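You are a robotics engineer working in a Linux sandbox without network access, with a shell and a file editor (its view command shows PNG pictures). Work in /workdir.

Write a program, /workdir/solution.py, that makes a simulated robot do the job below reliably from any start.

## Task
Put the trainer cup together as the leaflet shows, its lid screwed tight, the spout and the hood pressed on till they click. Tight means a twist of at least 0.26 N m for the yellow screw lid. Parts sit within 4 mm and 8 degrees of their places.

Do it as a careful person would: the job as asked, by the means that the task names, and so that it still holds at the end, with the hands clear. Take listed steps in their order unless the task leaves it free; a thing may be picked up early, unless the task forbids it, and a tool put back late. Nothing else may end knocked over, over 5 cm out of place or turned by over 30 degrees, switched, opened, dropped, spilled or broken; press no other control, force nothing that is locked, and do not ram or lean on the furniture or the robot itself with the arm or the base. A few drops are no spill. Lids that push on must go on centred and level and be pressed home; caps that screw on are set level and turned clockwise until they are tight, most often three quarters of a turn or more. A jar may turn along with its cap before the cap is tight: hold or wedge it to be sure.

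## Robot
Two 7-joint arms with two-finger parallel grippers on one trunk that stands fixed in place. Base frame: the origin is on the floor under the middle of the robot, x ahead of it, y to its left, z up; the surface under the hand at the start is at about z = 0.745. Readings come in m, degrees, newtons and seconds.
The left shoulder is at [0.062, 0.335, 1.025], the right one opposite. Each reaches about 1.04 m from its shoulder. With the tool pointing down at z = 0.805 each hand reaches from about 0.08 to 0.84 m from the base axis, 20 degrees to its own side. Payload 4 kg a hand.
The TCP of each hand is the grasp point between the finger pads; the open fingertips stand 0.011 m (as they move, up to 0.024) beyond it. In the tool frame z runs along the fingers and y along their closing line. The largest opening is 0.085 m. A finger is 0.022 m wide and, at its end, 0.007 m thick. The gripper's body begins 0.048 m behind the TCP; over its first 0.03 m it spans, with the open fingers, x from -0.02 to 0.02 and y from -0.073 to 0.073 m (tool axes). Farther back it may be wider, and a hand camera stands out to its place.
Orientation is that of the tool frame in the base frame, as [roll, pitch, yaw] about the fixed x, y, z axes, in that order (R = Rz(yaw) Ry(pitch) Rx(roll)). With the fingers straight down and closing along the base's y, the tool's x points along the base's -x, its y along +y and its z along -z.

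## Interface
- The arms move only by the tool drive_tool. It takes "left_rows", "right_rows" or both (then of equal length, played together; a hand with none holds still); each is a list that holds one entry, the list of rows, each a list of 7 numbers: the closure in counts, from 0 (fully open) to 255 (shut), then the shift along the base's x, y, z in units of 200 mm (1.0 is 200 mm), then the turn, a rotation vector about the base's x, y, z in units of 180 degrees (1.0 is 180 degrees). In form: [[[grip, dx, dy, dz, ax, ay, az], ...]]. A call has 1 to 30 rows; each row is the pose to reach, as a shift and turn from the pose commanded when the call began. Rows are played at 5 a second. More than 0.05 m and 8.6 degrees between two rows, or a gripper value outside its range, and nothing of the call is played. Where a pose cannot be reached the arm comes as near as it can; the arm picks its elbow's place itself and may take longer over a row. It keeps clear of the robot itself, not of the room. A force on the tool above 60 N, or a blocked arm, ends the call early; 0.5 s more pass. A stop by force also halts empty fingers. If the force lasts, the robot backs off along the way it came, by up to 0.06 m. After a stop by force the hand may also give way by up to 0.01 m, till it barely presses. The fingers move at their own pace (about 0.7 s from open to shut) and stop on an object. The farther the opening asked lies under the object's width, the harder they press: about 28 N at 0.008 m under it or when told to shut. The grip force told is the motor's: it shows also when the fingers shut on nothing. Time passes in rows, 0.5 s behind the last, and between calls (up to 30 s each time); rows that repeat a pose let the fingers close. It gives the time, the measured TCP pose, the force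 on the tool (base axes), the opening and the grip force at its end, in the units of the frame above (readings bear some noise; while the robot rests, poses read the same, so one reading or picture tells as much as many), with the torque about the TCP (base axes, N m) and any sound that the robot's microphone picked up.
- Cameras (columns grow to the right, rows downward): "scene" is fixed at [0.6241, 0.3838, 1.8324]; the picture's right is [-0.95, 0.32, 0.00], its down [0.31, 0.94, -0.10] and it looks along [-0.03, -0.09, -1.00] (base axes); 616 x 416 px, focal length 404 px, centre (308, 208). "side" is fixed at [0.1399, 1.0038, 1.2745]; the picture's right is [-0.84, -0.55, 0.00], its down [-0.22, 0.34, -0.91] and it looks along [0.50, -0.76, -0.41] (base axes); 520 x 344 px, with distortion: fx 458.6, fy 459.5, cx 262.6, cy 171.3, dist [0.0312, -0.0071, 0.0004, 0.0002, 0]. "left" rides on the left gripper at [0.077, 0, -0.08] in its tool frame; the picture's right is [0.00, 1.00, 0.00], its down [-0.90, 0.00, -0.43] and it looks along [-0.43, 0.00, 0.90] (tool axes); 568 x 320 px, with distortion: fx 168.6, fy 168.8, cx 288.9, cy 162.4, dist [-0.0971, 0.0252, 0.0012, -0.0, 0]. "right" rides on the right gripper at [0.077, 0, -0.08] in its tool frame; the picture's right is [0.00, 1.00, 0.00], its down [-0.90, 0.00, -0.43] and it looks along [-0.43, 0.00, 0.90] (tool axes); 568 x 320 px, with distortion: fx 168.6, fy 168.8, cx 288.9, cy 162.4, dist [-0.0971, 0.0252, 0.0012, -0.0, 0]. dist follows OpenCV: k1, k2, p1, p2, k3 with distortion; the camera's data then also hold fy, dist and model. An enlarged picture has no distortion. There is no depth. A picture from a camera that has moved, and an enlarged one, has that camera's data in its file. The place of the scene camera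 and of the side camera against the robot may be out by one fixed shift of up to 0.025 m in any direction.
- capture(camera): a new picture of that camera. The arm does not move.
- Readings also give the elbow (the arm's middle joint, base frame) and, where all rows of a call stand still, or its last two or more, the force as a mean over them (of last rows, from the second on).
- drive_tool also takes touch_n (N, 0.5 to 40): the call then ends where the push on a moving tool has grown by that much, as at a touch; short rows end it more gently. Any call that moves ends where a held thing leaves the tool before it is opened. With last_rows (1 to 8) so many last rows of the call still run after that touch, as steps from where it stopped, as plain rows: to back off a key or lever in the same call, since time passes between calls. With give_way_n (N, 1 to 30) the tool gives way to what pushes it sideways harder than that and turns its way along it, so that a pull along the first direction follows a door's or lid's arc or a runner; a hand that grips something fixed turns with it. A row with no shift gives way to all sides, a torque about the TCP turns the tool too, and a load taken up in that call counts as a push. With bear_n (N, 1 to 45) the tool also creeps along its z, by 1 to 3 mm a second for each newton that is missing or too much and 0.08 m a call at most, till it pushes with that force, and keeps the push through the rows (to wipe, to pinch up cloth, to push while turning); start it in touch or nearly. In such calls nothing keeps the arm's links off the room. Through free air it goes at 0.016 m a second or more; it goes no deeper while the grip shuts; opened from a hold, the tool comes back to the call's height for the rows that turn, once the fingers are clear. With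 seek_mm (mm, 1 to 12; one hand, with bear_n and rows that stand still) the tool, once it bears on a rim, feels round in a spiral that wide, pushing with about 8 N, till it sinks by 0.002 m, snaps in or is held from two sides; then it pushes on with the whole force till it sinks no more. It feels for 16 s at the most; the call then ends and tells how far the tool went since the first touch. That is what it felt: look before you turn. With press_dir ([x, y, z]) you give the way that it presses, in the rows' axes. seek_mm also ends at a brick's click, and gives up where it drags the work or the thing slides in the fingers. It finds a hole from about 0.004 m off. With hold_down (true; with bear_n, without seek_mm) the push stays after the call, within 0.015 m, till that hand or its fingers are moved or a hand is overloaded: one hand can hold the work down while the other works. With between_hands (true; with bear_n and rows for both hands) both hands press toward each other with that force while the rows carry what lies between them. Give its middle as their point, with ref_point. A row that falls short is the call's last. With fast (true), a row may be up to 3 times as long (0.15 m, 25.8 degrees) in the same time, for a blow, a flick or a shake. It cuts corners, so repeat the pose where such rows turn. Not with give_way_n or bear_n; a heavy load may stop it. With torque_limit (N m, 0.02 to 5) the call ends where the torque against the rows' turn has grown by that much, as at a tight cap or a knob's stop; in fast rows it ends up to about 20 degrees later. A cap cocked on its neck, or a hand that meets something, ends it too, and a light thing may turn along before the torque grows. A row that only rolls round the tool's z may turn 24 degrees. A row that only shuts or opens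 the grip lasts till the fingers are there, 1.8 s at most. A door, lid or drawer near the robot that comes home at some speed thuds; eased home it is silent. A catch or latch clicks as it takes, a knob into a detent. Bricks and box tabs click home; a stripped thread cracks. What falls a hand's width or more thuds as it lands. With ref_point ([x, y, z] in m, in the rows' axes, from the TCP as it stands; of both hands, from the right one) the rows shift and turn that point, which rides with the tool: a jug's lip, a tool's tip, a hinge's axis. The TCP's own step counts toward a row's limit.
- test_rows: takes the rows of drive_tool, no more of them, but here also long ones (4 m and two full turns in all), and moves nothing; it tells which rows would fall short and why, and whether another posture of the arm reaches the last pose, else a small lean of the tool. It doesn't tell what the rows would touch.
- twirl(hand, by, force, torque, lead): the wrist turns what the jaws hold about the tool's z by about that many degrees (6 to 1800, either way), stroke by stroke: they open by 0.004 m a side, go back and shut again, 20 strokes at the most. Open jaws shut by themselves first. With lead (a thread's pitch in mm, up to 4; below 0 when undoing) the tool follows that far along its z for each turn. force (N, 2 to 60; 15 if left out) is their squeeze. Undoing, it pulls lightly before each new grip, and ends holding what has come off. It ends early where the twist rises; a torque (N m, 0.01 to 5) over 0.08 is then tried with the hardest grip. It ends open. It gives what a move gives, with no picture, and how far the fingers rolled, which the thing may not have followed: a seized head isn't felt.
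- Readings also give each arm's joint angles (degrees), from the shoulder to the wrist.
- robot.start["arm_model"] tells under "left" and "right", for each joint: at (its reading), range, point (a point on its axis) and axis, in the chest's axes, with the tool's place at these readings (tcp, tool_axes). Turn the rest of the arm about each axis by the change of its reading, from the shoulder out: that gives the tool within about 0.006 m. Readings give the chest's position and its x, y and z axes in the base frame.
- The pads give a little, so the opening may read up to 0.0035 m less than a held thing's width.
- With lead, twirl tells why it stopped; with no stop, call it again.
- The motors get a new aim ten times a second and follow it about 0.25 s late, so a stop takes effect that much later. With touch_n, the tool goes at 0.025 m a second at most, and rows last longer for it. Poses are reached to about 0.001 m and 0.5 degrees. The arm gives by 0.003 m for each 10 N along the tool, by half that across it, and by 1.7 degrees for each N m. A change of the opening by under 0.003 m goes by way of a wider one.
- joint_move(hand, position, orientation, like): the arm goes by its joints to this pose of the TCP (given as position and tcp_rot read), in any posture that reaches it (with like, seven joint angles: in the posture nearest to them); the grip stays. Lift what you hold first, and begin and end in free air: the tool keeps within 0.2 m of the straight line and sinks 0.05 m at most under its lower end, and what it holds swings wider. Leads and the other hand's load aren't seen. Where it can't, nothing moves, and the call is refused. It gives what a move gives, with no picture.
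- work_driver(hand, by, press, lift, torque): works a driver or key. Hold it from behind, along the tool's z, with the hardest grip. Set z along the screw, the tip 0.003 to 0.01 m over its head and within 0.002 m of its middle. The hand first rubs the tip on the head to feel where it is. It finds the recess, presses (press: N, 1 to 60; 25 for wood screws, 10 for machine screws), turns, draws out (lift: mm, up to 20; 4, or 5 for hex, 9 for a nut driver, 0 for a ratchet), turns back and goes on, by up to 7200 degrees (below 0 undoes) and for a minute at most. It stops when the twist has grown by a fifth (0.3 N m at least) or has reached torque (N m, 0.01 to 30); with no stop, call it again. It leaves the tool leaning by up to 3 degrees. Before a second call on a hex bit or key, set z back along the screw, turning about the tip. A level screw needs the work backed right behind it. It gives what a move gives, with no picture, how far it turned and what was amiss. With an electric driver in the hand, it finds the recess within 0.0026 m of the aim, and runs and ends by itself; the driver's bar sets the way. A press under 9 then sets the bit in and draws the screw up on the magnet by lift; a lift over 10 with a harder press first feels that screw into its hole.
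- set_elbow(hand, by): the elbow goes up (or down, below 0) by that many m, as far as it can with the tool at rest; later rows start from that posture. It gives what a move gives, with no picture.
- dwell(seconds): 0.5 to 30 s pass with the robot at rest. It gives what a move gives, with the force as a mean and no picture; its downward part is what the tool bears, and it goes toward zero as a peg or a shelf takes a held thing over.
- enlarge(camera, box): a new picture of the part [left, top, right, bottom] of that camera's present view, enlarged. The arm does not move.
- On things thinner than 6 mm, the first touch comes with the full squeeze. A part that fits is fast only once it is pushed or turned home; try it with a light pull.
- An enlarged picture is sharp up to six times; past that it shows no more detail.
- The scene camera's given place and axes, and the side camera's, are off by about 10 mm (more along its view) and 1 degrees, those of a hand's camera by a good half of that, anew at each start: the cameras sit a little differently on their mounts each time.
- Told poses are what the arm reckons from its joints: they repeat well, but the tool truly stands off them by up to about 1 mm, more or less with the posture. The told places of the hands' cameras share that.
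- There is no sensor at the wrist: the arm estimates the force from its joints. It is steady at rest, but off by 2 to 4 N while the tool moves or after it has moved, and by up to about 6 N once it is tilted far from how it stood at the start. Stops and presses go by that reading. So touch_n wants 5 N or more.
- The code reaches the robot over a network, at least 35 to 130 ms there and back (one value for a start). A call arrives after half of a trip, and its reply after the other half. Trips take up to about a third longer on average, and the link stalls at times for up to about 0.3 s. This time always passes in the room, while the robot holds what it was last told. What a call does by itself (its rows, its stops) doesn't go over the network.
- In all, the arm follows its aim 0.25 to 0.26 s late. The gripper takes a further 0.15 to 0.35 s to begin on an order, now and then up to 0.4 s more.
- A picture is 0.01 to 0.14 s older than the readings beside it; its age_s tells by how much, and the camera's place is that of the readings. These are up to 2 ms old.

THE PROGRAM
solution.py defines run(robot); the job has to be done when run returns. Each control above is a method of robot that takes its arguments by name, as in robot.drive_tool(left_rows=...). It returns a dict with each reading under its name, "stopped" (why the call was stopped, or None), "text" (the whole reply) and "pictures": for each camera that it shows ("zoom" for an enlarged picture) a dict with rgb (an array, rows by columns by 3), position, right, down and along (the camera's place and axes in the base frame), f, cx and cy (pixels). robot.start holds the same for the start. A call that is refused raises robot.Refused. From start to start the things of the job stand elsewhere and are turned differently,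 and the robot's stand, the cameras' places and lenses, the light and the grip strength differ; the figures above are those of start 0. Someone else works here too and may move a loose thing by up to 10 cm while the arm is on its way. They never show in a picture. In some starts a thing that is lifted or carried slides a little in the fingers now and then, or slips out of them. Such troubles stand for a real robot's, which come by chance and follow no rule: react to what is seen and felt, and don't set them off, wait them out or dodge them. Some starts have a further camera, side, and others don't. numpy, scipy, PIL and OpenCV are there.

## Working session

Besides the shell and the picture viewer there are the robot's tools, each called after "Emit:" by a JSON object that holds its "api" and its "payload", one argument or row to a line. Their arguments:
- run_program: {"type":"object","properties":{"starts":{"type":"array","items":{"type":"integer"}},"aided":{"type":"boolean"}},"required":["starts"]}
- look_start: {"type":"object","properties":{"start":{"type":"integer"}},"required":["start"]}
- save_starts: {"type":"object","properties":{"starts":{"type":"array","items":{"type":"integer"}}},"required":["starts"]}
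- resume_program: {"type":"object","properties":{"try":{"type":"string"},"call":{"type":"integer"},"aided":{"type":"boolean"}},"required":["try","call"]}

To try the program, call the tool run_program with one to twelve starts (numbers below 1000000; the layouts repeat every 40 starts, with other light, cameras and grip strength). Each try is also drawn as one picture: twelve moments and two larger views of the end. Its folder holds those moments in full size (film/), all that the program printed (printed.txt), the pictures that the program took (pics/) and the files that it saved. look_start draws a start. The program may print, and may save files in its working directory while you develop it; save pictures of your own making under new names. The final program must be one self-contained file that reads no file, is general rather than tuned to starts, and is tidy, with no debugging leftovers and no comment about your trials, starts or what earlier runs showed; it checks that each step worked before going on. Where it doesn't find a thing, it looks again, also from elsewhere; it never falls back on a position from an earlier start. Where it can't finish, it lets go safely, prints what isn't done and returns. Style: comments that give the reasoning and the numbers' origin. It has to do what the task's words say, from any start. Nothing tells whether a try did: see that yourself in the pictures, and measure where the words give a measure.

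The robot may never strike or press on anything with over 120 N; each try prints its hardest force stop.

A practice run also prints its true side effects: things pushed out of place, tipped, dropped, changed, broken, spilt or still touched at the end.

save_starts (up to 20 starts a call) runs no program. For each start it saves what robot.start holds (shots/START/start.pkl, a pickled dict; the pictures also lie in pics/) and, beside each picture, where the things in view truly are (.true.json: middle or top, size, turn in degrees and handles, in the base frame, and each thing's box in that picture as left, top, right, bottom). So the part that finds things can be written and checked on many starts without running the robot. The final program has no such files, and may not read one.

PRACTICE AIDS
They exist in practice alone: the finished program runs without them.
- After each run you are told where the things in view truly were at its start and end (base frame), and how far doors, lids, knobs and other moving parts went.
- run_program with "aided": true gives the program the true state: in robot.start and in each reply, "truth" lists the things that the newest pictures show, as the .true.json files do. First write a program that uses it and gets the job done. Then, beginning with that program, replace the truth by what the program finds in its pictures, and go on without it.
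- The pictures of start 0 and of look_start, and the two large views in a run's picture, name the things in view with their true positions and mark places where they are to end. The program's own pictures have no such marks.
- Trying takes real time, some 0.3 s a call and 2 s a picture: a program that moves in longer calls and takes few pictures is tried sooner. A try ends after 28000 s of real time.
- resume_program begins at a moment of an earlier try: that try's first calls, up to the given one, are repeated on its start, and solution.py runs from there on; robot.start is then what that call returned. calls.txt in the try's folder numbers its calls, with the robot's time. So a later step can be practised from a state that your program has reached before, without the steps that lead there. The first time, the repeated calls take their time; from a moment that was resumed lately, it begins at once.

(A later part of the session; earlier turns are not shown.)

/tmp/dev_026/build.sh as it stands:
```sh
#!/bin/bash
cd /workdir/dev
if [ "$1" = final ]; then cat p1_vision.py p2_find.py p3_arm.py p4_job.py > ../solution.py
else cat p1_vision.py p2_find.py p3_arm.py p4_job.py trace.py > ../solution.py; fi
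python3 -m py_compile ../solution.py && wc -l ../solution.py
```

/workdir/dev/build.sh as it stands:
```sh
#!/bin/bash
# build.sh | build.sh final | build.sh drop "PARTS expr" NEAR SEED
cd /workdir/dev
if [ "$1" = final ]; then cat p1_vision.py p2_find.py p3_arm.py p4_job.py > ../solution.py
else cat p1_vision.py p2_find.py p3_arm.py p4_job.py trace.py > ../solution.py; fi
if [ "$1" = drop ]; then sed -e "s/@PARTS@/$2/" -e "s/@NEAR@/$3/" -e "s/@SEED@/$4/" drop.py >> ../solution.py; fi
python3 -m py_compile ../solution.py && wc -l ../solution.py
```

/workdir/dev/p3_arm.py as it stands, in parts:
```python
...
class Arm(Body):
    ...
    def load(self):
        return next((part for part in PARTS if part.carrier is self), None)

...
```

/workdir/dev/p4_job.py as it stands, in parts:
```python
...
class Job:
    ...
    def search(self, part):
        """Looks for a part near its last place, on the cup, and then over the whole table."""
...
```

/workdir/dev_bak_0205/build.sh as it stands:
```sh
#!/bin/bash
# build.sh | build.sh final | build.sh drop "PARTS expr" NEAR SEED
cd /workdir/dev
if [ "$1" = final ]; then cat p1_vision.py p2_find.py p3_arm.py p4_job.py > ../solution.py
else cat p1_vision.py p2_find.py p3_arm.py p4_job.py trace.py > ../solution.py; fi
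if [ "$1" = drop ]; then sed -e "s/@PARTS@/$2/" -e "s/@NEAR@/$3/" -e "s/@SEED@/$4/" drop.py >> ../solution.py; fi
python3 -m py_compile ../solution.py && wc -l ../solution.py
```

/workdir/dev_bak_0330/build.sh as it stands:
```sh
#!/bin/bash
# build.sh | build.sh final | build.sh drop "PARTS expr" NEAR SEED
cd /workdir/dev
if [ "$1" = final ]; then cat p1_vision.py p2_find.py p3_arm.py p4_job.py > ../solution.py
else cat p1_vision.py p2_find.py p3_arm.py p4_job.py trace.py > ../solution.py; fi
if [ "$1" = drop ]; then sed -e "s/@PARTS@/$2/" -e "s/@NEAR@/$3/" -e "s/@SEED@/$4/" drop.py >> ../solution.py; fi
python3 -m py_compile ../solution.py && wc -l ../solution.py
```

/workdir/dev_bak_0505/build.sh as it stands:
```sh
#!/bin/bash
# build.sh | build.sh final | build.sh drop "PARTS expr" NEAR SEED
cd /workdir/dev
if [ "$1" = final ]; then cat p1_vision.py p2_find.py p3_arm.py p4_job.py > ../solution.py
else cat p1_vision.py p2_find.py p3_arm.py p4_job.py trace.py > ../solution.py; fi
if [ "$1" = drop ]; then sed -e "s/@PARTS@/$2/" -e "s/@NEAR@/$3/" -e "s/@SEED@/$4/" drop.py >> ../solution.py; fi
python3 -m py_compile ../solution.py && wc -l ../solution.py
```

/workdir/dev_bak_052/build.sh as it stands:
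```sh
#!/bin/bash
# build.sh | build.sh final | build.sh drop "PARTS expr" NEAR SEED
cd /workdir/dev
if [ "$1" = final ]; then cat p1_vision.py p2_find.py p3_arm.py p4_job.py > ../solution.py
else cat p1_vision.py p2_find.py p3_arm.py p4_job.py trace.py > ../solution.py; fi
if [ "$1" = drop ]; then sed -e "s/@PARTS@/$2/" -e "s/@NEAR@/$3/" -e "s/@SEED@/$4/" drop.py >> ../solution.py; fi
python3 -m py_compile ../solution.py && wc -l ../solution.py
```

```bash
cd /workdir && dev/build.sh final; for n in 201 203 206; do echo == $n; grep -E "FORCED|! |> turn_over|> set_down|TEST|< glide True|> swoop|REFUSED|> adjust|> pick|< plan_side_grip|drive l 2 .*g[1-4][0-9] F" runs/054_start$n/trace.txt | grep -v -E "! +(join|pick|offer|place_cup|recover|turn_over|set_down) |plan_side_grip \[" | sed -e 's/  */ /g' -e 's/\[ /[/g' -e 's/ F \[.*el/ el/' | cut -c1-120 | head -75; done; for d in runs/054_*; do grep -E "\. (drive|joint) l" $d/trace.txt | python3 -c "
import sys,re
out=[]
for l in sys.stdin:
    m=re.search(r'el \[([^\]]*)\]',l); e=[float(x) for x in m.group(1).split()]
    if e[2]<112 or e[0]<-12: out.append((l.split()[1],[int(v) for v in e]))
print('$d'[-3:],out[:8])"; done; grep -c "< glide True" runs/054_*/trace.txt | tr '\n' ' '; grep -c "> set_down" runs/054_*/trace.txt | tr '\n' ' '
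```

```text
1915 ../solution.py
== 201
 25.7 #14 > pick cup
 44.5 #21 . drive l 2 [501.4 176.1 861.6] o47.6 g21 el [29. 28. 138.] 
 45.5 #22 . drive l 2 [501.3 176.2 881.3] o47.6 g21 el [28. 29. 138.] 
 76.3 #34 > adjust cup 65.0 -150
 82.0 #37 . drive l 2 [280.9 203.4 858.1] o48.0 g22 el [14. 29. 144.] 
 87.8 #40 > pick handle ring
 96.8 #47 . drive l 2 [446.9 527.2 812.9] o58.8 g21 el [25. 48. 137.] 
 97.8 #48 . drive l 2 [447. 527.4 833. ] o58.8 g21 el [24. 47. 138.] 
 106.3 #50 FORCED DROP handle ring [277.9 204.5 889. ]
 152.3 #76 > pick cup
 161.6 #83 . drive l 2 [281.2 206.1 858.5] o48.4 g23 el [15. 31. 144.] 
 162.6 #84 . drive l 2 [280.7 205.9 878.5] o48.4 g22 el [13. 32. 144.] 
 162.6 #84 > set_down cup
 162.6 #85 TEST 21 turn 10 every row is in reach
 170.6 #86 < glide True
 209.9 #109 > turn_over handle ring [56. 17. 29.] b-90 t75
 209.9 #109 > swoop [252. 178. 870.] b152 t9 [239. 185. 781.] b152 t9
 228.7 #117 . drive l 2 [239. 183.7 780.9] o8.1 g24 el [33. 33. 135.] 
 229.6 #118 . drive l 2 [238.8 183.9 801.2] o8.1 g24 el [32. 35. 136.] 
 229.6 #118 > set_down handle ring
 229.6 #119 TEST 21 turn 121 every row is in reach
 236.8 #120 < glide True
 280.0 #143 ! stand_up Trouble('there is no room to take the handle ring')
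 283.0 #146 > pick cup
 292.2 #153 . drive l 2 [574.1 284. 858.1] o48.0 g21 el [32. 32. 135.] 
 293.2 #154 . drive l 2 [573.6 283.7 878.6] o48.0 g21 el [31. 32. 136.] 
 327.0 #166 > adjust cup np.float64(-14.265139751552795) np.float64(8.530279503105591)
 334.9 #169 . drive l 2 [278.3 149.9 858. ] o48.0 g22 el [15. 27. 143.] 
 337.5 #172 > pick handle ring
 347.8 #174 ! stand_up Trouble('there is no room to take the handle ring')
 356.3 #181 > pick handle ring
 356.3 #181 ! stand_up Trouble('there is no room to take the handle ring')
 364.1 #188 > pick handle ring
 364.1 #188 ! stand_up Trouble('there is no room to take the handle ring')
== 203
 25.0 #14 > pick cup
 42.1 #21 . drive l 2 [513.2 220.7 861.8] o48.4 g22 el [29. 30. 138.] 
 43.0 #22 . drive l 2 [513. 221. 881.3] o48.4 g22 el [28. 30. 138.] 
 49.3 #24 FORCED DROP cup [319.2 213.7 881.8]
 53.8 #27 > pick cup
 88.3 #51 . drive l 2 [333.9 213.3 861.1] o48.4 g22 el [18. 31. 143.] 
 89.2 #52 . drive l 2 [333.5 213.4 881.4] o48.4 g23 el [16. 32. 143.] 
 117.7 #64 > adjust cup np.float64(-43.673225322939956) np.float64(67.34645064587991)
 125.9 #67 . drive l 2 [281.9 212.1 857.8] o48.4 g21 el [14. 30. 144.] 
 129.8 #70 > pick handle ring
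 138.0 #77 . drive l 2 [463. 343.9 811.1] o59.6 g22 el [28. 35. 138.] 
 138.9 #78 . drive l 2 [462. 344.1 831.2] o59.6 g22 el [27. 35. 139.] 
 152.1 #92 > pick fruit basket
 161.1 #99 . drive l 2 [553.4 500.1 825.9] o47.6 g21 el [33. 40. 134.] 
 162.0 #100 . drive l 2 [553.2 499.5 845.3] o47.6 g21 el [32. 39. 135.] 
 178.4 #112 > pick straw
 187.6 #119 . drive l 2 [602.8 402.1 887.3] o10.8 g24 el [33. 35. 135.] 
 196.5 #122 FORCED DROP straw [319.1 252.7 988.4]
 253.8 #148 > adjust cup 0
 261.2 #151 . drive l 2 [283.4 210.2 862. ] o48.4 g23 el [14. 31. 144.] 
 300.1 #170 > turn_over straw [3. 15. 87.] b-100 t60
 300.1 #170 > swoop [289. 270. 856.] b12 t26 [254. 251. 775.] b12 t26
 312.1 #178 . drive l 2 [256.4 254.4 781. ] o19.2 g24 el [31. 34. 136.] 
 356.7 #200 > turn_over straw [3. 15. 93.] b80 t45
 356.7 #200 > swoop [316. 268. 844.] b-176 t41 [259. 254. 775.] b-176 t41
 376.0 #208 . drive l 2 [259.2 254.4 775.1] o22.4 g24 el [38. 46. 127.] 
 427.9 #230 > turn_over straw [0. 12. 90.] b90 t45
 427.9 #230 > swoop [314. 259. 842.] b-175 t40 [257. 252. 773.] b-175 t40
 446.6 #238 . drive l 2 [256.9 252. 772.9] o22.0 g24 el [38. 44. 127.] 
 497.6 #260 > turn_over straw [0. 12. 90.] b-90 t45
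 497.6 #260 > swoop [314. 256. 842.] b4 t40 [257. 251. 773.] b4 t40
 509.8 #268 . drive l 2 [259.7 252.2 772.8] o22.0 g24 el [37. 30. 131.] 
 554.0 #290 > turn_over straw [5. 14. 93.] b-110 t45
 554.0 #290 > swoop [315. 281. 841.] b3 t43 [259. 256. 775.] b3 t43
 566.7 #298 . drive l 2 [262.4 258.5 776.5] o16.8 g24 el [37. 35. 131.] 
 612.5 #320 > turn_over straw [0. 20. 83.] b90 t75
 612.5 #320 > swoop [262. 248. 869.] b-176 t10 [247. 250. 780.] b-176 t10
 630.7 #328 . drive l 2 [246.2 248.8 780.4] o22.0 g24 el [31. 40. 136.] 
 643.5 #333 ! stand_up Trouble('the straw could not be stood up')
 686.5 #357 > turn_over straw [0. 18. 67.] b90 t120
 686.5 #357 > swoop [262. 256. 856.] b3 t25 [225. 249. 774.] b3 t25
 699.1 #365 . drive l 2 [225.1 251. 774. ] o10.4 g24 el [31. 30. 136.] 
 700.7 #366 > set_down straw
 700.7 #367 TEST 19 turn 4 every row is in reach
 707.9 #368 < glide True
 756.2 #391 > turn_over straw [0. 17. 78.] b90 t90
 756.2 #391 > swoop [330. 480. 862.] b0 t5 [338. 482. 772.] b0 t5
 768.4 #399 . drive l 2 [336.6 482.2 772.3] o10.0 g24 el [24. 45. 139.] 
 770.0 #400 > set_down straw
 770.0 #401 TEST 5 turn 1 every row is in reach
 774.4 #402 < glide True
 823.0 #425 > turn_over straw [0. 17. 78.] b-90 t90
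 823.0 #425 > swoop [329. 485. 862.] b180 t5 [336. 480. 772.] b180 t5
 841.4 #433 . drive l 2 [336.7 480.3 772.7] o10.0 g24 el [24. 45. 138.] 
 842.9 #434 > set_down straw
 842.9 #435 TEST 12 turn 60 every row is in reach
 848.6 #436 < glide True
 899.3 #459 > turn_over straw [-4. 20. 83.] b-80 t75
 899.3 #459 > swoop [334. 525. 860.] b120 t19 [345. 497. 775.] b120 t19
 915.0 #467 . drive l 2 [342.3 498.1 775.7] o10.4 g24 el [12. 62. 132.] 
 916.5 #468 > set_down straw
 916.5 #469 TEST 16 turn 94 left hand would fall short: row 13, 14, 15, 16 (row 13: joint 1, 7 at its end (1 is at the s
 916.5 #470 TEST 17 turn 96 left hand would fall short: row 11, 12, 13, 14, 15, 16, 17 (row 11: joint 1, 7 at its end (1
 916.5 #471 TEST 25 turn 101 left hand would fall short: row 15, 16, 17, 18, 19, 20, 21, 22, 23, 24, 25 (row 15: joint 1
 916.5 #472 TEST 16 turn 109 left hand would fall short: row 9, 10, 11, 12, 13, 14, 15, 16 (row 9: joint 1, 7 at its end
 916.5 #472 > swoop [362. 459. 854.] b120 t75 [362. 459. 830.] b120 t75
 923.1 #474 REFUSED joint_move it found no way there; nothing moved
 923.1 #474 REFUSED joint_move it found no way there; nothing moved
 925.2 #475 REFUSED joint_move it found no way there; nothing moved
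 925.2 #475 REFUSED joint_move it found no way there; nothing moved
 925.2 #475 ! swoop Refused('it found no way there; nothing moved')
 925.2 #475 ! stand_up Refused('it found no way there; nothing moved')
 927.2 #477 REFUSED joint_move it found no way there; nothing moved
 927.2 #477 REFUSED joint_move it found no way there; nothing moved
 935.6 #480 > set_down straw
== 206
 25.0 #14 > pick cup
 55.9 #30 . drive l 2 [672.6 261.6 858.3] o47.6 g27 el [38. 29. 129.] 
 56.9 #31 . drive l 2 [672.6 261.9 878.2] o47.6 g27 el [38. 29. 130.] 
 64.2 #35 > pick cup
 99.6 #60 . drive l 2 [616.1 253.4 859.5] o47.6 g26 el [35. 31. 133.] 
 100.6 #61 . drive l 2 [615.2 253.5 879.9] o47.6 g26 el [34. 31. 134.] 
 132.3 #73 > adjust cup np.float64(30.3276371671258) np.float64(-80.6552743342516)
 139.1 #76 . drive l 2 [377.5 215.4 857.2] o48.0 g29 el [20. 28. 142.] 
 143.7 #79 > pick handle ring
 154.6 #86 . drive l 2 [566.1 544.8 815.2] o58.8 g32 el [35. 41. 132.] 
 155.7 #87 . drive l 2 [565.4 544.7 834.8] o58.8 g31 el [34. 41. 133.] 
 171.4 #101 > pick fruit basket
 181.7 #108 . drive l 2 [744. 680.2 822.8] o48.0 g28 el [39. 49. 123.] 
 182.9 #109 . drive l 2 [744.1 680.3 842.7] o48.0 g28 el [39. 49. 124.] 
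 190.0 #111 FORCED DROP fruit basket [489.6 457.2 846.5]
 237.3 #137 > turn_over fruit basket [5. 13. 36.] b-110 t60
 237.3 #137 > swoop [413. 500. 863.] b179 t26 [452. 494. 782.] b179 t26
 255.1 #145 . drive l 2 [448.1 494.8 782.7] o38.4 g30 el [24. 50. 137.] 
 256.1 #146 . drive l 2 [448.5 494.8 802.2] o38.4 g29 el [21. 51. 138.] 
 256.1 #146 > set_down fruit basket
 256.1 #147 TEST 17 turn 102 every row is in reach
 264.4 #148 < glide True
 306.9 #171 > pick fruit basket
 316.1 #178 . drive l 2 [406.8 565.5 822.9] o48.0 g28 el [26. 44. 138.] 
 317.1 #179 . drive l 2 [406.4 565.8 842.4] o48.0 g28 el [25. 43. 139.] 
 354.7 #204 > turn_over fruit basket [-2. 11. 39.] b-80 t45
 354.7 #204 > swoop [368. 479. 848.] b123 t40 [398. 429. 780.] b123 t40
 371.3 #212 . drive l 2 [396.3 430.1 780.7] o38.7 g30 el [11. 67. 126.] 
 372.3 #213 . drive l 2 [396.1 430.6 799.9] o38.7 g31 el [10. 66. 128.] 
 372.3 #213 > set_down fruit basket
 372.3 #213 > swoop [386. 440. 809.] b120 t45 [386. 440. 785.] b120 t45
 378.2 #215 REFUSED joint_move it found no way there; nothing moved
 378.2 #215 REFUSED joint_move it found no way there; nothing moved
 380.0 #216 REFUSED joint_move it found no way there; nothing moved
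 381.2 #217 REFUSED joint_move it found no way there; nothing moved
 381.2 #217 ! swoop Refused('it found no way there; nothing moved')
 381.2 #217 ! stand_up Refused('it found no way there; nothing moved')
 383.3 #219 REFUSED joint_move it found no way there; nothing moved
 383.3 #219 REFUSED joint_move it found no way there; nothing moved
 391.1 #222 > set_down fruit basket
 391.1 #223 TEST 17 turn 98 every row is in reach
 398.8 #224 < glide True
 442.4 #251 > pick fruit basket
 450.8 #258 . drive l 2 [436.6 422.6 822.6] o47.6 g26 el [26. 38. 139.] 
 451.8 #259 . drive l 2 [436.2 422.6 842.6] o47.6 g26 el [24. 38. 140.] 
 478.0 #273 > pick straw
 489.0 #281 . drive l 2 [683.2 493. 887. ] o10.8 g31 el [39. 42. 127.] 
 498.7 #284 FORCED DROP straw [410.8 271.2 967.2]
 500.9 #286 . drive l 2 [411.4 270.6 1040.9] o0.0 g26 el [12. 33. 144.] 
 553.9 #310 > pick straw
 563.6 #318 . drive l 2 [423.5 290.4 884.2] o10.8 g32 el [21. 33. 142.] 
201 [('#120', [23, 71, 110]), ('#121', [23, 71, 109]), ('#122', [23, 71, 109]), ('#123', [23, 71, 108]), ('#124', [23, 71, 110])]
202 []
203 [('#485', [-6, 73, 110]), ('#486', [-6, 73, 109]), ('#487', [-7, 72, 111])]
205 []
206 []
208 []
209 []
210 []
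213 []
217 []
runs/054_start201/trace.txt:2 runs/054_start202/trace.txt:1 runs/054_start203/trace.txt:3 runs/054_start205/trace.txt:0 runs/054_start206/trace.txt:2 runs/054_start208/trace.txt:0 runs/054_start209/trace.txt:1 runs/054_start210/trace.txt:3 runs/054_start213/trace.txt:0 runs/054_start217/trace.txt:0 runs/054_start201/trace.txt:2 runs/054_start202/trace.txt:2 runs/054_start203/trace.txt:5 runs/054_start205/trace.txt:0 runs/054_start206/trace.txt:3 runs/054_start208/trace.txt:0 runs/054_start209/trace.txt:2 runs/054_start210/trace.txt:3 runs/054_start213/trace.txt:0 runs/054_start217/trace.txt:0 
```

View /workdir/runs/054_start201/film.png

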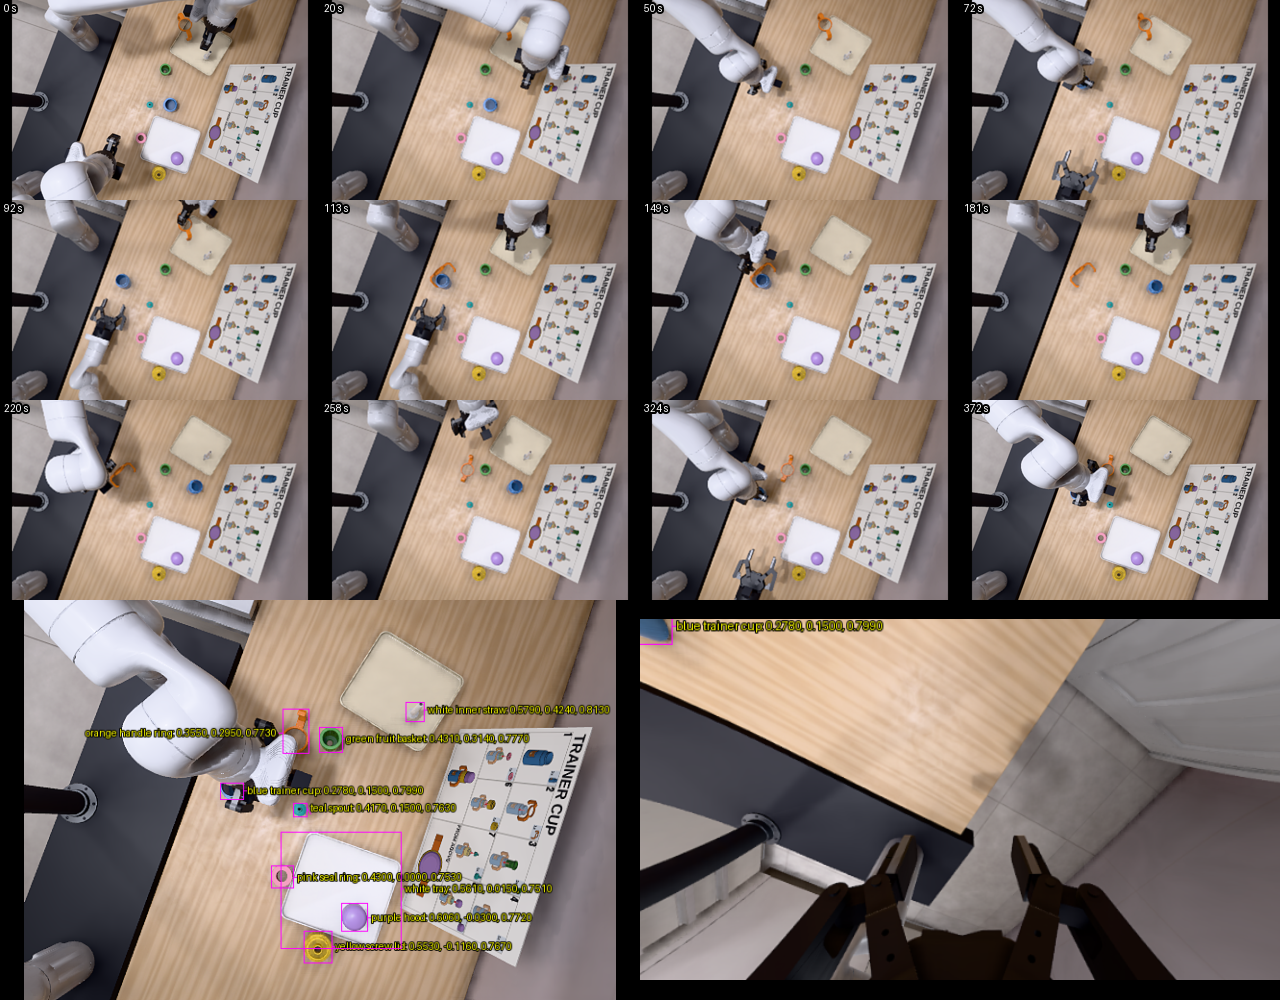

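```bash
cd /workdir && awk '$1>229 && $1<350' runs/054_start201/trace.txt | grep -E "glide|locate|plan_|stand_up|FIT|handle ring \[" | sed -e 's/  */ /g' -e 's/\[ /[/g' | cut -c1-170 | head -40; grep -n "def fallen" -A4 dev/p1_vision.py; grep -B3 -A12 "372.3 #213 *> set_down" runs/054_start206/trace.txt | sed -e 's/  */ /g' -e 's/\[ /[/g' | cut -c1-150 | head -8
```

```text
 229.6 #118 > glide handle ring [411. 428. 781.] b-100 t75
 236.8 #120 < glide True
 257.8 #132 locate handle ring 0.73 [355.2 294.9 802. ] lean 179 err[0.8 -0. 0.8] tilt 178.7/180 yaw 90.2/-90.0 [0.355, 0.295, 0.773]
 257.8 #132 > examine handle ring [355.8 295. 773.8]
 272.8 #140 locate handle ring 0.89 [356.3 295.5 802.3] lean 180 err[1.3 0.6 1.2] tilt 179.7/180 yaw 90.4/-90.0 [0.355, 0.295, 0.773]
 280.0 #143 > plan_side_grip handle ring
 280.0 #143 ! stand_up Trouble('there is no room to take the handle ring')
 283.0 #146 > stand_up cup
 283.0 #146 > plan_grip cup
 283.0 #146 < plan_grip [575. 283. 859.] b-6 t0
 283.0 #146 > plan_grip cup
 283.0 #146 < plan_grip [575. 283. 859.] b-6 t0
 286.4 #148 locate cup 0.88 [574.3 284. 745. ] lean 0 err[0.3 1. 0. ] tilt 0.1/0 yaw -0.0/-14.0 
 286.4 #148 locate handle ring 0.00 [356.3 295.5 802.3] lean 180 err[1.3 0.6 1.2] tilt 179.7/180 yaw 90.4/-90.0 
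 286.4 #148 locate fruit basket 0.77 [432.9 314.1 745.4] lean 0 err[1.9 0.1 -0.1] tilt 0.0/0 
 286.4 #148 locate spout 0.00 [417.8 150.7 742.4] lean 0 err[0.9 0.7 -2.6] tilt 0.1/0 
 286.4 #149 FIT 16 cu0.78
 286.4 #149 > plan_grip cup
 286.4 #149 < plan_grip [575. 283. 858.] b-6 t0
 290.5 #152 FIT 17 cu0.90
 313.7 #162 FIT 18 cu0.94
 313.7 #162 FIT 19 ba0.65 ba0.60 ba0.84 ba0.74 ba0.95 ri0.29 ri0.74 ri0.67 ri0.70 ri0.79 ri0.88 li0.68 li0.60 li0.81 li0.88 sp1.00 sp1.00 sp0.93 ho0.88 ho0.91 ho0.82 ho0.
 327.0 #165 FIT 20 cu0.99
 327.0 #166 FIT 21 cu0.98
 337.5 #172 FIT 22 cu0.97
 337.5 #172 > stand_up handle ring
 347.8 #174 > plan_side_grip handle ring
 347.8 #174 ! stand_up Trouble('there is no room to take the handle ring')
156:    def fallen(self):
157-        return lean(self.place()) > 25      # more than a tray's rim can tip it
158-
159-
160-# The shapes are measured on enlarged side pictures of the parts. The seats follow from them: the
 371.3 #212 > take fruit basket
 371.3 #212 > draw_out fruit basket
 372.3 #213 . drive l 2 [396.1 430.6 799.9] o38.7 g31 F [1.2 -0.7 -0.2] q [95 -53 133 125 -6 26 -72] el [10. 66. 128.] 
 372.3 #213 > set_down fruit basket
 372.3 #213 > spots fruit basket
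 372.3 #213 > glide fruit basket [386. 440. 785.] b120 t45
 372.3 #213 < glide False
 372.3 #213 > glide fruit basket [438. 411. 785.] b100 t45
```

```bash
cd /workdir && awk '$1>226 && $1<256' runs/054_start201/trace.txt | sed -e 's/  */ /g' -e 's/\[ /[/g' | cut -c1-190 | head -32; python3 - <<'E'
import pickle
F=pickle.load(open('/workdir/runs/054_start201/views.pkl','rb'))
for f in F:
    t=f['truth'].get('orange handle ring')
    if 112<=f['n']<=132 and t: print(f['n'],t['n'],t['centre'],t['yaw'],t['tilt'])
E
for d in runs/053_* runs/054_*; do awk '/> set_down/{p=$0; getline; } /> glide/{g=$0} /< glide True/{w=1; print FILENAME, g} w&&/locate.*tilt/{print "      ",$0; w=0}' $d/trace.txt | sed -e 's/runs.//; s/.trace.txt//' -e 's/  */ /g' -e 's/\[ /[/g' -e 's/err\[[^]]*\]//' | cut -c1-110; done | paste - - | sed -e 's/_start/ /' -e 's/ [0-9.]* #[0-9]* / /g' | cut -c1-190
```

```text
 227.3 #116 . drive l 15 {'touch_n': 6} [238.9 183.7 780.9] o21.2 g0 F [-0.5 0.4 -2.1] q [1 41 -50 136 52 36 115] el [33. 33. 135.] 
 228.7 #117 . drive l 2 [239. 183.7 780.9] o8.1 g24 F [-0.5 -0.6 -2.8] q [1 41 -50 136 52 36 115] el [33. 33. 135.] 
 228.7 #117 > take handle ring
 229.6 #118 . drive l 2 [238.8 183.9 801.2] o8.1 g24 F [-2. -0.1 -3.5] q [-2 38 -55 135 47 40 119] el [32. 35. 136.] 
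 229.6 #118 > set_down handle ring
 229.6 #118 > spots handle ring
 229.6 #118 > glide handle ring [411. 428. 781.] b-100 t75
 229.6 #119 TEST 21 turn 121 every row is in reach
 236.8 #120 . drive l 22 [411.2 427.8 804.5] o8.1 g24 F [-1.1 -2. -2.4] q [-65 80 -40 76 -7 89 135] el [23. 71. 110.] 
 236.8 #120 < glide True
 239.0 #121 . drive l 8 {'touch_n': 6} [410.7 427.5 784.1] o8.1 g24 F [0.1 0.1 0.7] q [-64 82 -40 76 -6 88 136] el [23. 71. 109.] stopped in row 8 (left hand): the force on the tool changed 
 240.4 #122 . drive l 2 [410.7 427.6 784.3] o20.8 g0 F [-0.1 0.7 0.2] q [-64 82 -40 76 -6 88 136] el [23. 71. 109.] 
 241.8 #123 . drive l 4 [418.6 474.4 798.2] o21.2 g0 F [1.3 -0.8 -0.4] q [-65 83 -40 66 -6 97 136] el [23. 71. 108.] 
 241.8 #123 > withdraw
 243.0 #124 . drive l 3 [418.8 474.9 818.2] o21.2 g0 F [3.1 2.3 -3.2] q [-65 81 -40 67 -7 98 135] el [23. 71. 110.] 
 244.7 #125 . drive l 5 [418.3 474.6 1040.5] o21.2 g1 F [-1. -0.7 -1.1] q [-68 60 -48 68 -19 110 121] el [19. 67. 124.] 
 251.6 #126 . joint l 0 [480.1 400. 1039.6] o21.2 g0 F [0.6 0.7 -0.9] q [-11 17 -1 87 0 76 -1] el [18. 36. 143.] ['heard: thud']
 251.6 #126 > search handle ring
 251.6 #126 > park_right
 254.4 #127 . drive l 7 [409.8 434.5 1045. ] o85.2 g0 F [-2.1 -0.8 -2.3] q [-16 3 2 105 0 64 2] el [8. 34. 144.] 
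114 114 [0.26, 0.236, 0.764] -118.0 66
128 128 [0.355, 0.295, 0.773] -90.0 180
129 129 [0.355, 0.295, 0.773] -90.0 180
131 131 [0.355, 0.295, 0.773] -90.0 180
132 132 [0.355, 0.295, 0.773] -90.0 180
053 199 > glide straw [340. 441. 771.] b40 t5	 locate straw 0.80 [302.4 410.1 752.2] lean 85  tilt 84.7/95 [0.352, 0.452, 0.755]
053 199 > glide straw [316. 550. 834.] b-60 t60	 locate straw 0.80 [325.9 534.3 745. ] lean 0  tilt 0.1/0 [0.326, 0.535, 0.809]
053 201 > glide cup [351. 450. 857.] b-20 t0	 locate handle ring 0.83 [274.8 305. 801.4] lean 180  tilt 179.7/180 yaw -1.8/178.0 [0.274, 0.305, 0
053 201 > glide cup [295. 534. 858.] b20 t0	 locate handle ring 0.80 [327.5 365. 801.9] lean 179  tilt 178.9/180 yaw 3.5/-176.0 [0.327, 0.365, 
053 201 > glide handle ring [613. 234. 771.] b60 t69	 locate handle ring 0.77 [563.8 261.6 753.2] lean 66  tilt 65.9/66 yaw 152.4/152.0 [0.575, 0.283, 
053 201 > glide handle ring [545. 249. 777.] b80 t60	 locate handle ring 0.86 [602.5 252.6 745.5] lean 1  tilt 0.6/0 yaw 167.6/168.0 [0.602, 0.252, 0.7
053 201 > glide fruit basket [353. 460. 784.] b-100 t45	 locate fruit basket 0.82 [351.9 450.7 745.2] lean 1  tilt 0.5/0 [0.35, 0.45, 0.777]
053 202 > glide straw [350. 411. 837.] b80 t45	 locate straw 0.92 [376.9 548.6 761.2] lean 94  tilt 94.4/95 [0.366, 0.486, 0.755]
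053 202 > glide straw [378. 552. 836.] b-80 t60	 locate straw 0.89 [381.6 532.2 745. ] lean 0  tilt 0.2/0 [0.383, 0.532, 0.81]
053 203 > glide straw [333. 487. 828.] b-20 t75	 locate straw 0.78 [354.6 480.6 745.1] lean 1  tilt 0.7/0 [0.354, 0.481, 0.809]
053 205 > glide handle ring [410. 445. 778.] b100 t60	 locate handle ring 0.89 [354.1 448.8 745.3] lean 0  tilt 0.4/0 yaw 10.6/11.0 [0.352, 0.449, 0.773]
053 206 > glide fruit basket [442. 580. 786.] b120 t45	 locate fruit basket 0.72 [437.9 589.6 745.1] lean 0  tilt 0.3/0 [0.437, 0.591, 0.777]
053 208 > glide cup [458. 635. 817.] b60 t75	 locate cup 0.80 [466.6 649.7 745.1] lean 0  tilt 0.2/0 yaw 3.8/-129.0 [0.465, 0.648, 0.799]
053 208 > glide handle ring [394. 493. 778.] b120 t60	 locate handle ring 0.93 [436.4 533.3 745.4] lean 1  tilt 0.7/0 yaw 29.4/-151.0 [0.434, 0.532, 0.77
053 209 > glide fruit basket [416. 386. 783.] b-40 t45	 locate fruit basket 0.73 [406.7 394. 745.2] lean 1  tilt 0.7/0 [0.407, 0.393, 0.777]
053 210 > glide straw [372. 372. 776.] b-40 t10	 locate straw 0.74 [326.7 407.5 753.6] lean 86  tilt 86.2/95 [0.377, 0.365, 0.755]
053 210 > glide straw [418. 404. 828.] b120 t75	 locate straw 0.74 [407.5 424.5 745. ] lean 1  tilt 0.5/0 [0.408, 0.424, 0.809]
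054 201 > glide cup [575. 283. 858.] b-40 t0	 locate handle ring 0.92 [283.2 224.9 753.7] lean 66  tilt 66.0/66 yaw -118.8/-118.0 [0.26, 0.236, 0
054 201 > glide handle ring [411. 428. 781.] b-100 t75	 locate handle ring 0.73 [355.2 294.9 802. ] lean 179  tilt 178.7/180 yaw 90.2/-90.0 [0.355, 0.295,
054 202 > glide straw [354. 411. 837.] b100 t45	 locate straw 0.90 [332.6 544.1 761. ] lean 94  tilt 93.9/95 [0.344, 0.481, 0.755]
054 203 > glide straw [348. 480. 774.] b0 t25	 locate straw 0.66 [418.5 482.6 755.6] lean 88  tilt 88.4/95 [0.352, 0.482, 0.755]
054 203 > glide straw [336. 479. 772.] b0 t5	 locate straw 0.68 [285. 478.3 753.4] lean 86  tilt 86.0/95 [0.35, 0.48, 0.755]
054 203 > glide straw [345. 491. 773.] b120 t5	 locate straw 0.72 [384.3 424.4 760.8] lean 94  tilt 94.0/95 [0.353, 0.48, 0.755]
054 206 > glide fruit basket [415. 550. 782.] b120 t60	 locate fruit basket 0.73 [407.8 564.7 745.2] lean 1  tilt 0.5/0 [0.406, 0.566, 0.777]
054 206 > glide fruit basket [434. 433. 785.] b-80 t45	 locate fruit basket 0.65 [437.5 421.8 745.2] lean 1  tilt 0.6/0 [0.436, 0.423, 0.777]
054 209 > glide handle ring [466. 398. 781.] b-100 t60	 locate handle ring 0.92 [408. 392.2 745.2] lean 1  tilt 0.6/0 yaw 167.2/168.0 [0.409, 0.392, 0.773
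054 210 > glide straw [400. 382. 771.] b-120 t5	 locate straw 0.00 [439.6 450.4 761.6] lean 95  tilt 95.0/95 [0.405, 0.394, 0.755]
054 210 > glide straw [411. 442. 829.] b-100 t75	 locate straw 0.78 [423.3 520.9 751.3] lean 84  tilt 83.6/95 [0.413, 0.457, 0.755]
054 210 > glide straw [417. 378. 834.] b120 t60	 locate straw 0.73 [406.3 394.3 745. ] lean 0  tilt 0.3/0 [0.405, 0.394, 0.809]
```

```bash
cd /workdir && dev/build.sh final && awk 'length>120 {print FILENAME": "FNR}' solution.py; grep -n -i -E "truth|pickle|open\(|trace|\.json|debug|choose_spot" solution.py; python3 -m pyflakes solution.py 2>/dev/null | head; rm -rf dev_bak_055; cp -r dev dev_bak_055; md5sum solution.py
```

```text
1915 ../solution.py
204769f2ebc16b871a48071afa1a98a9  solution.py
```

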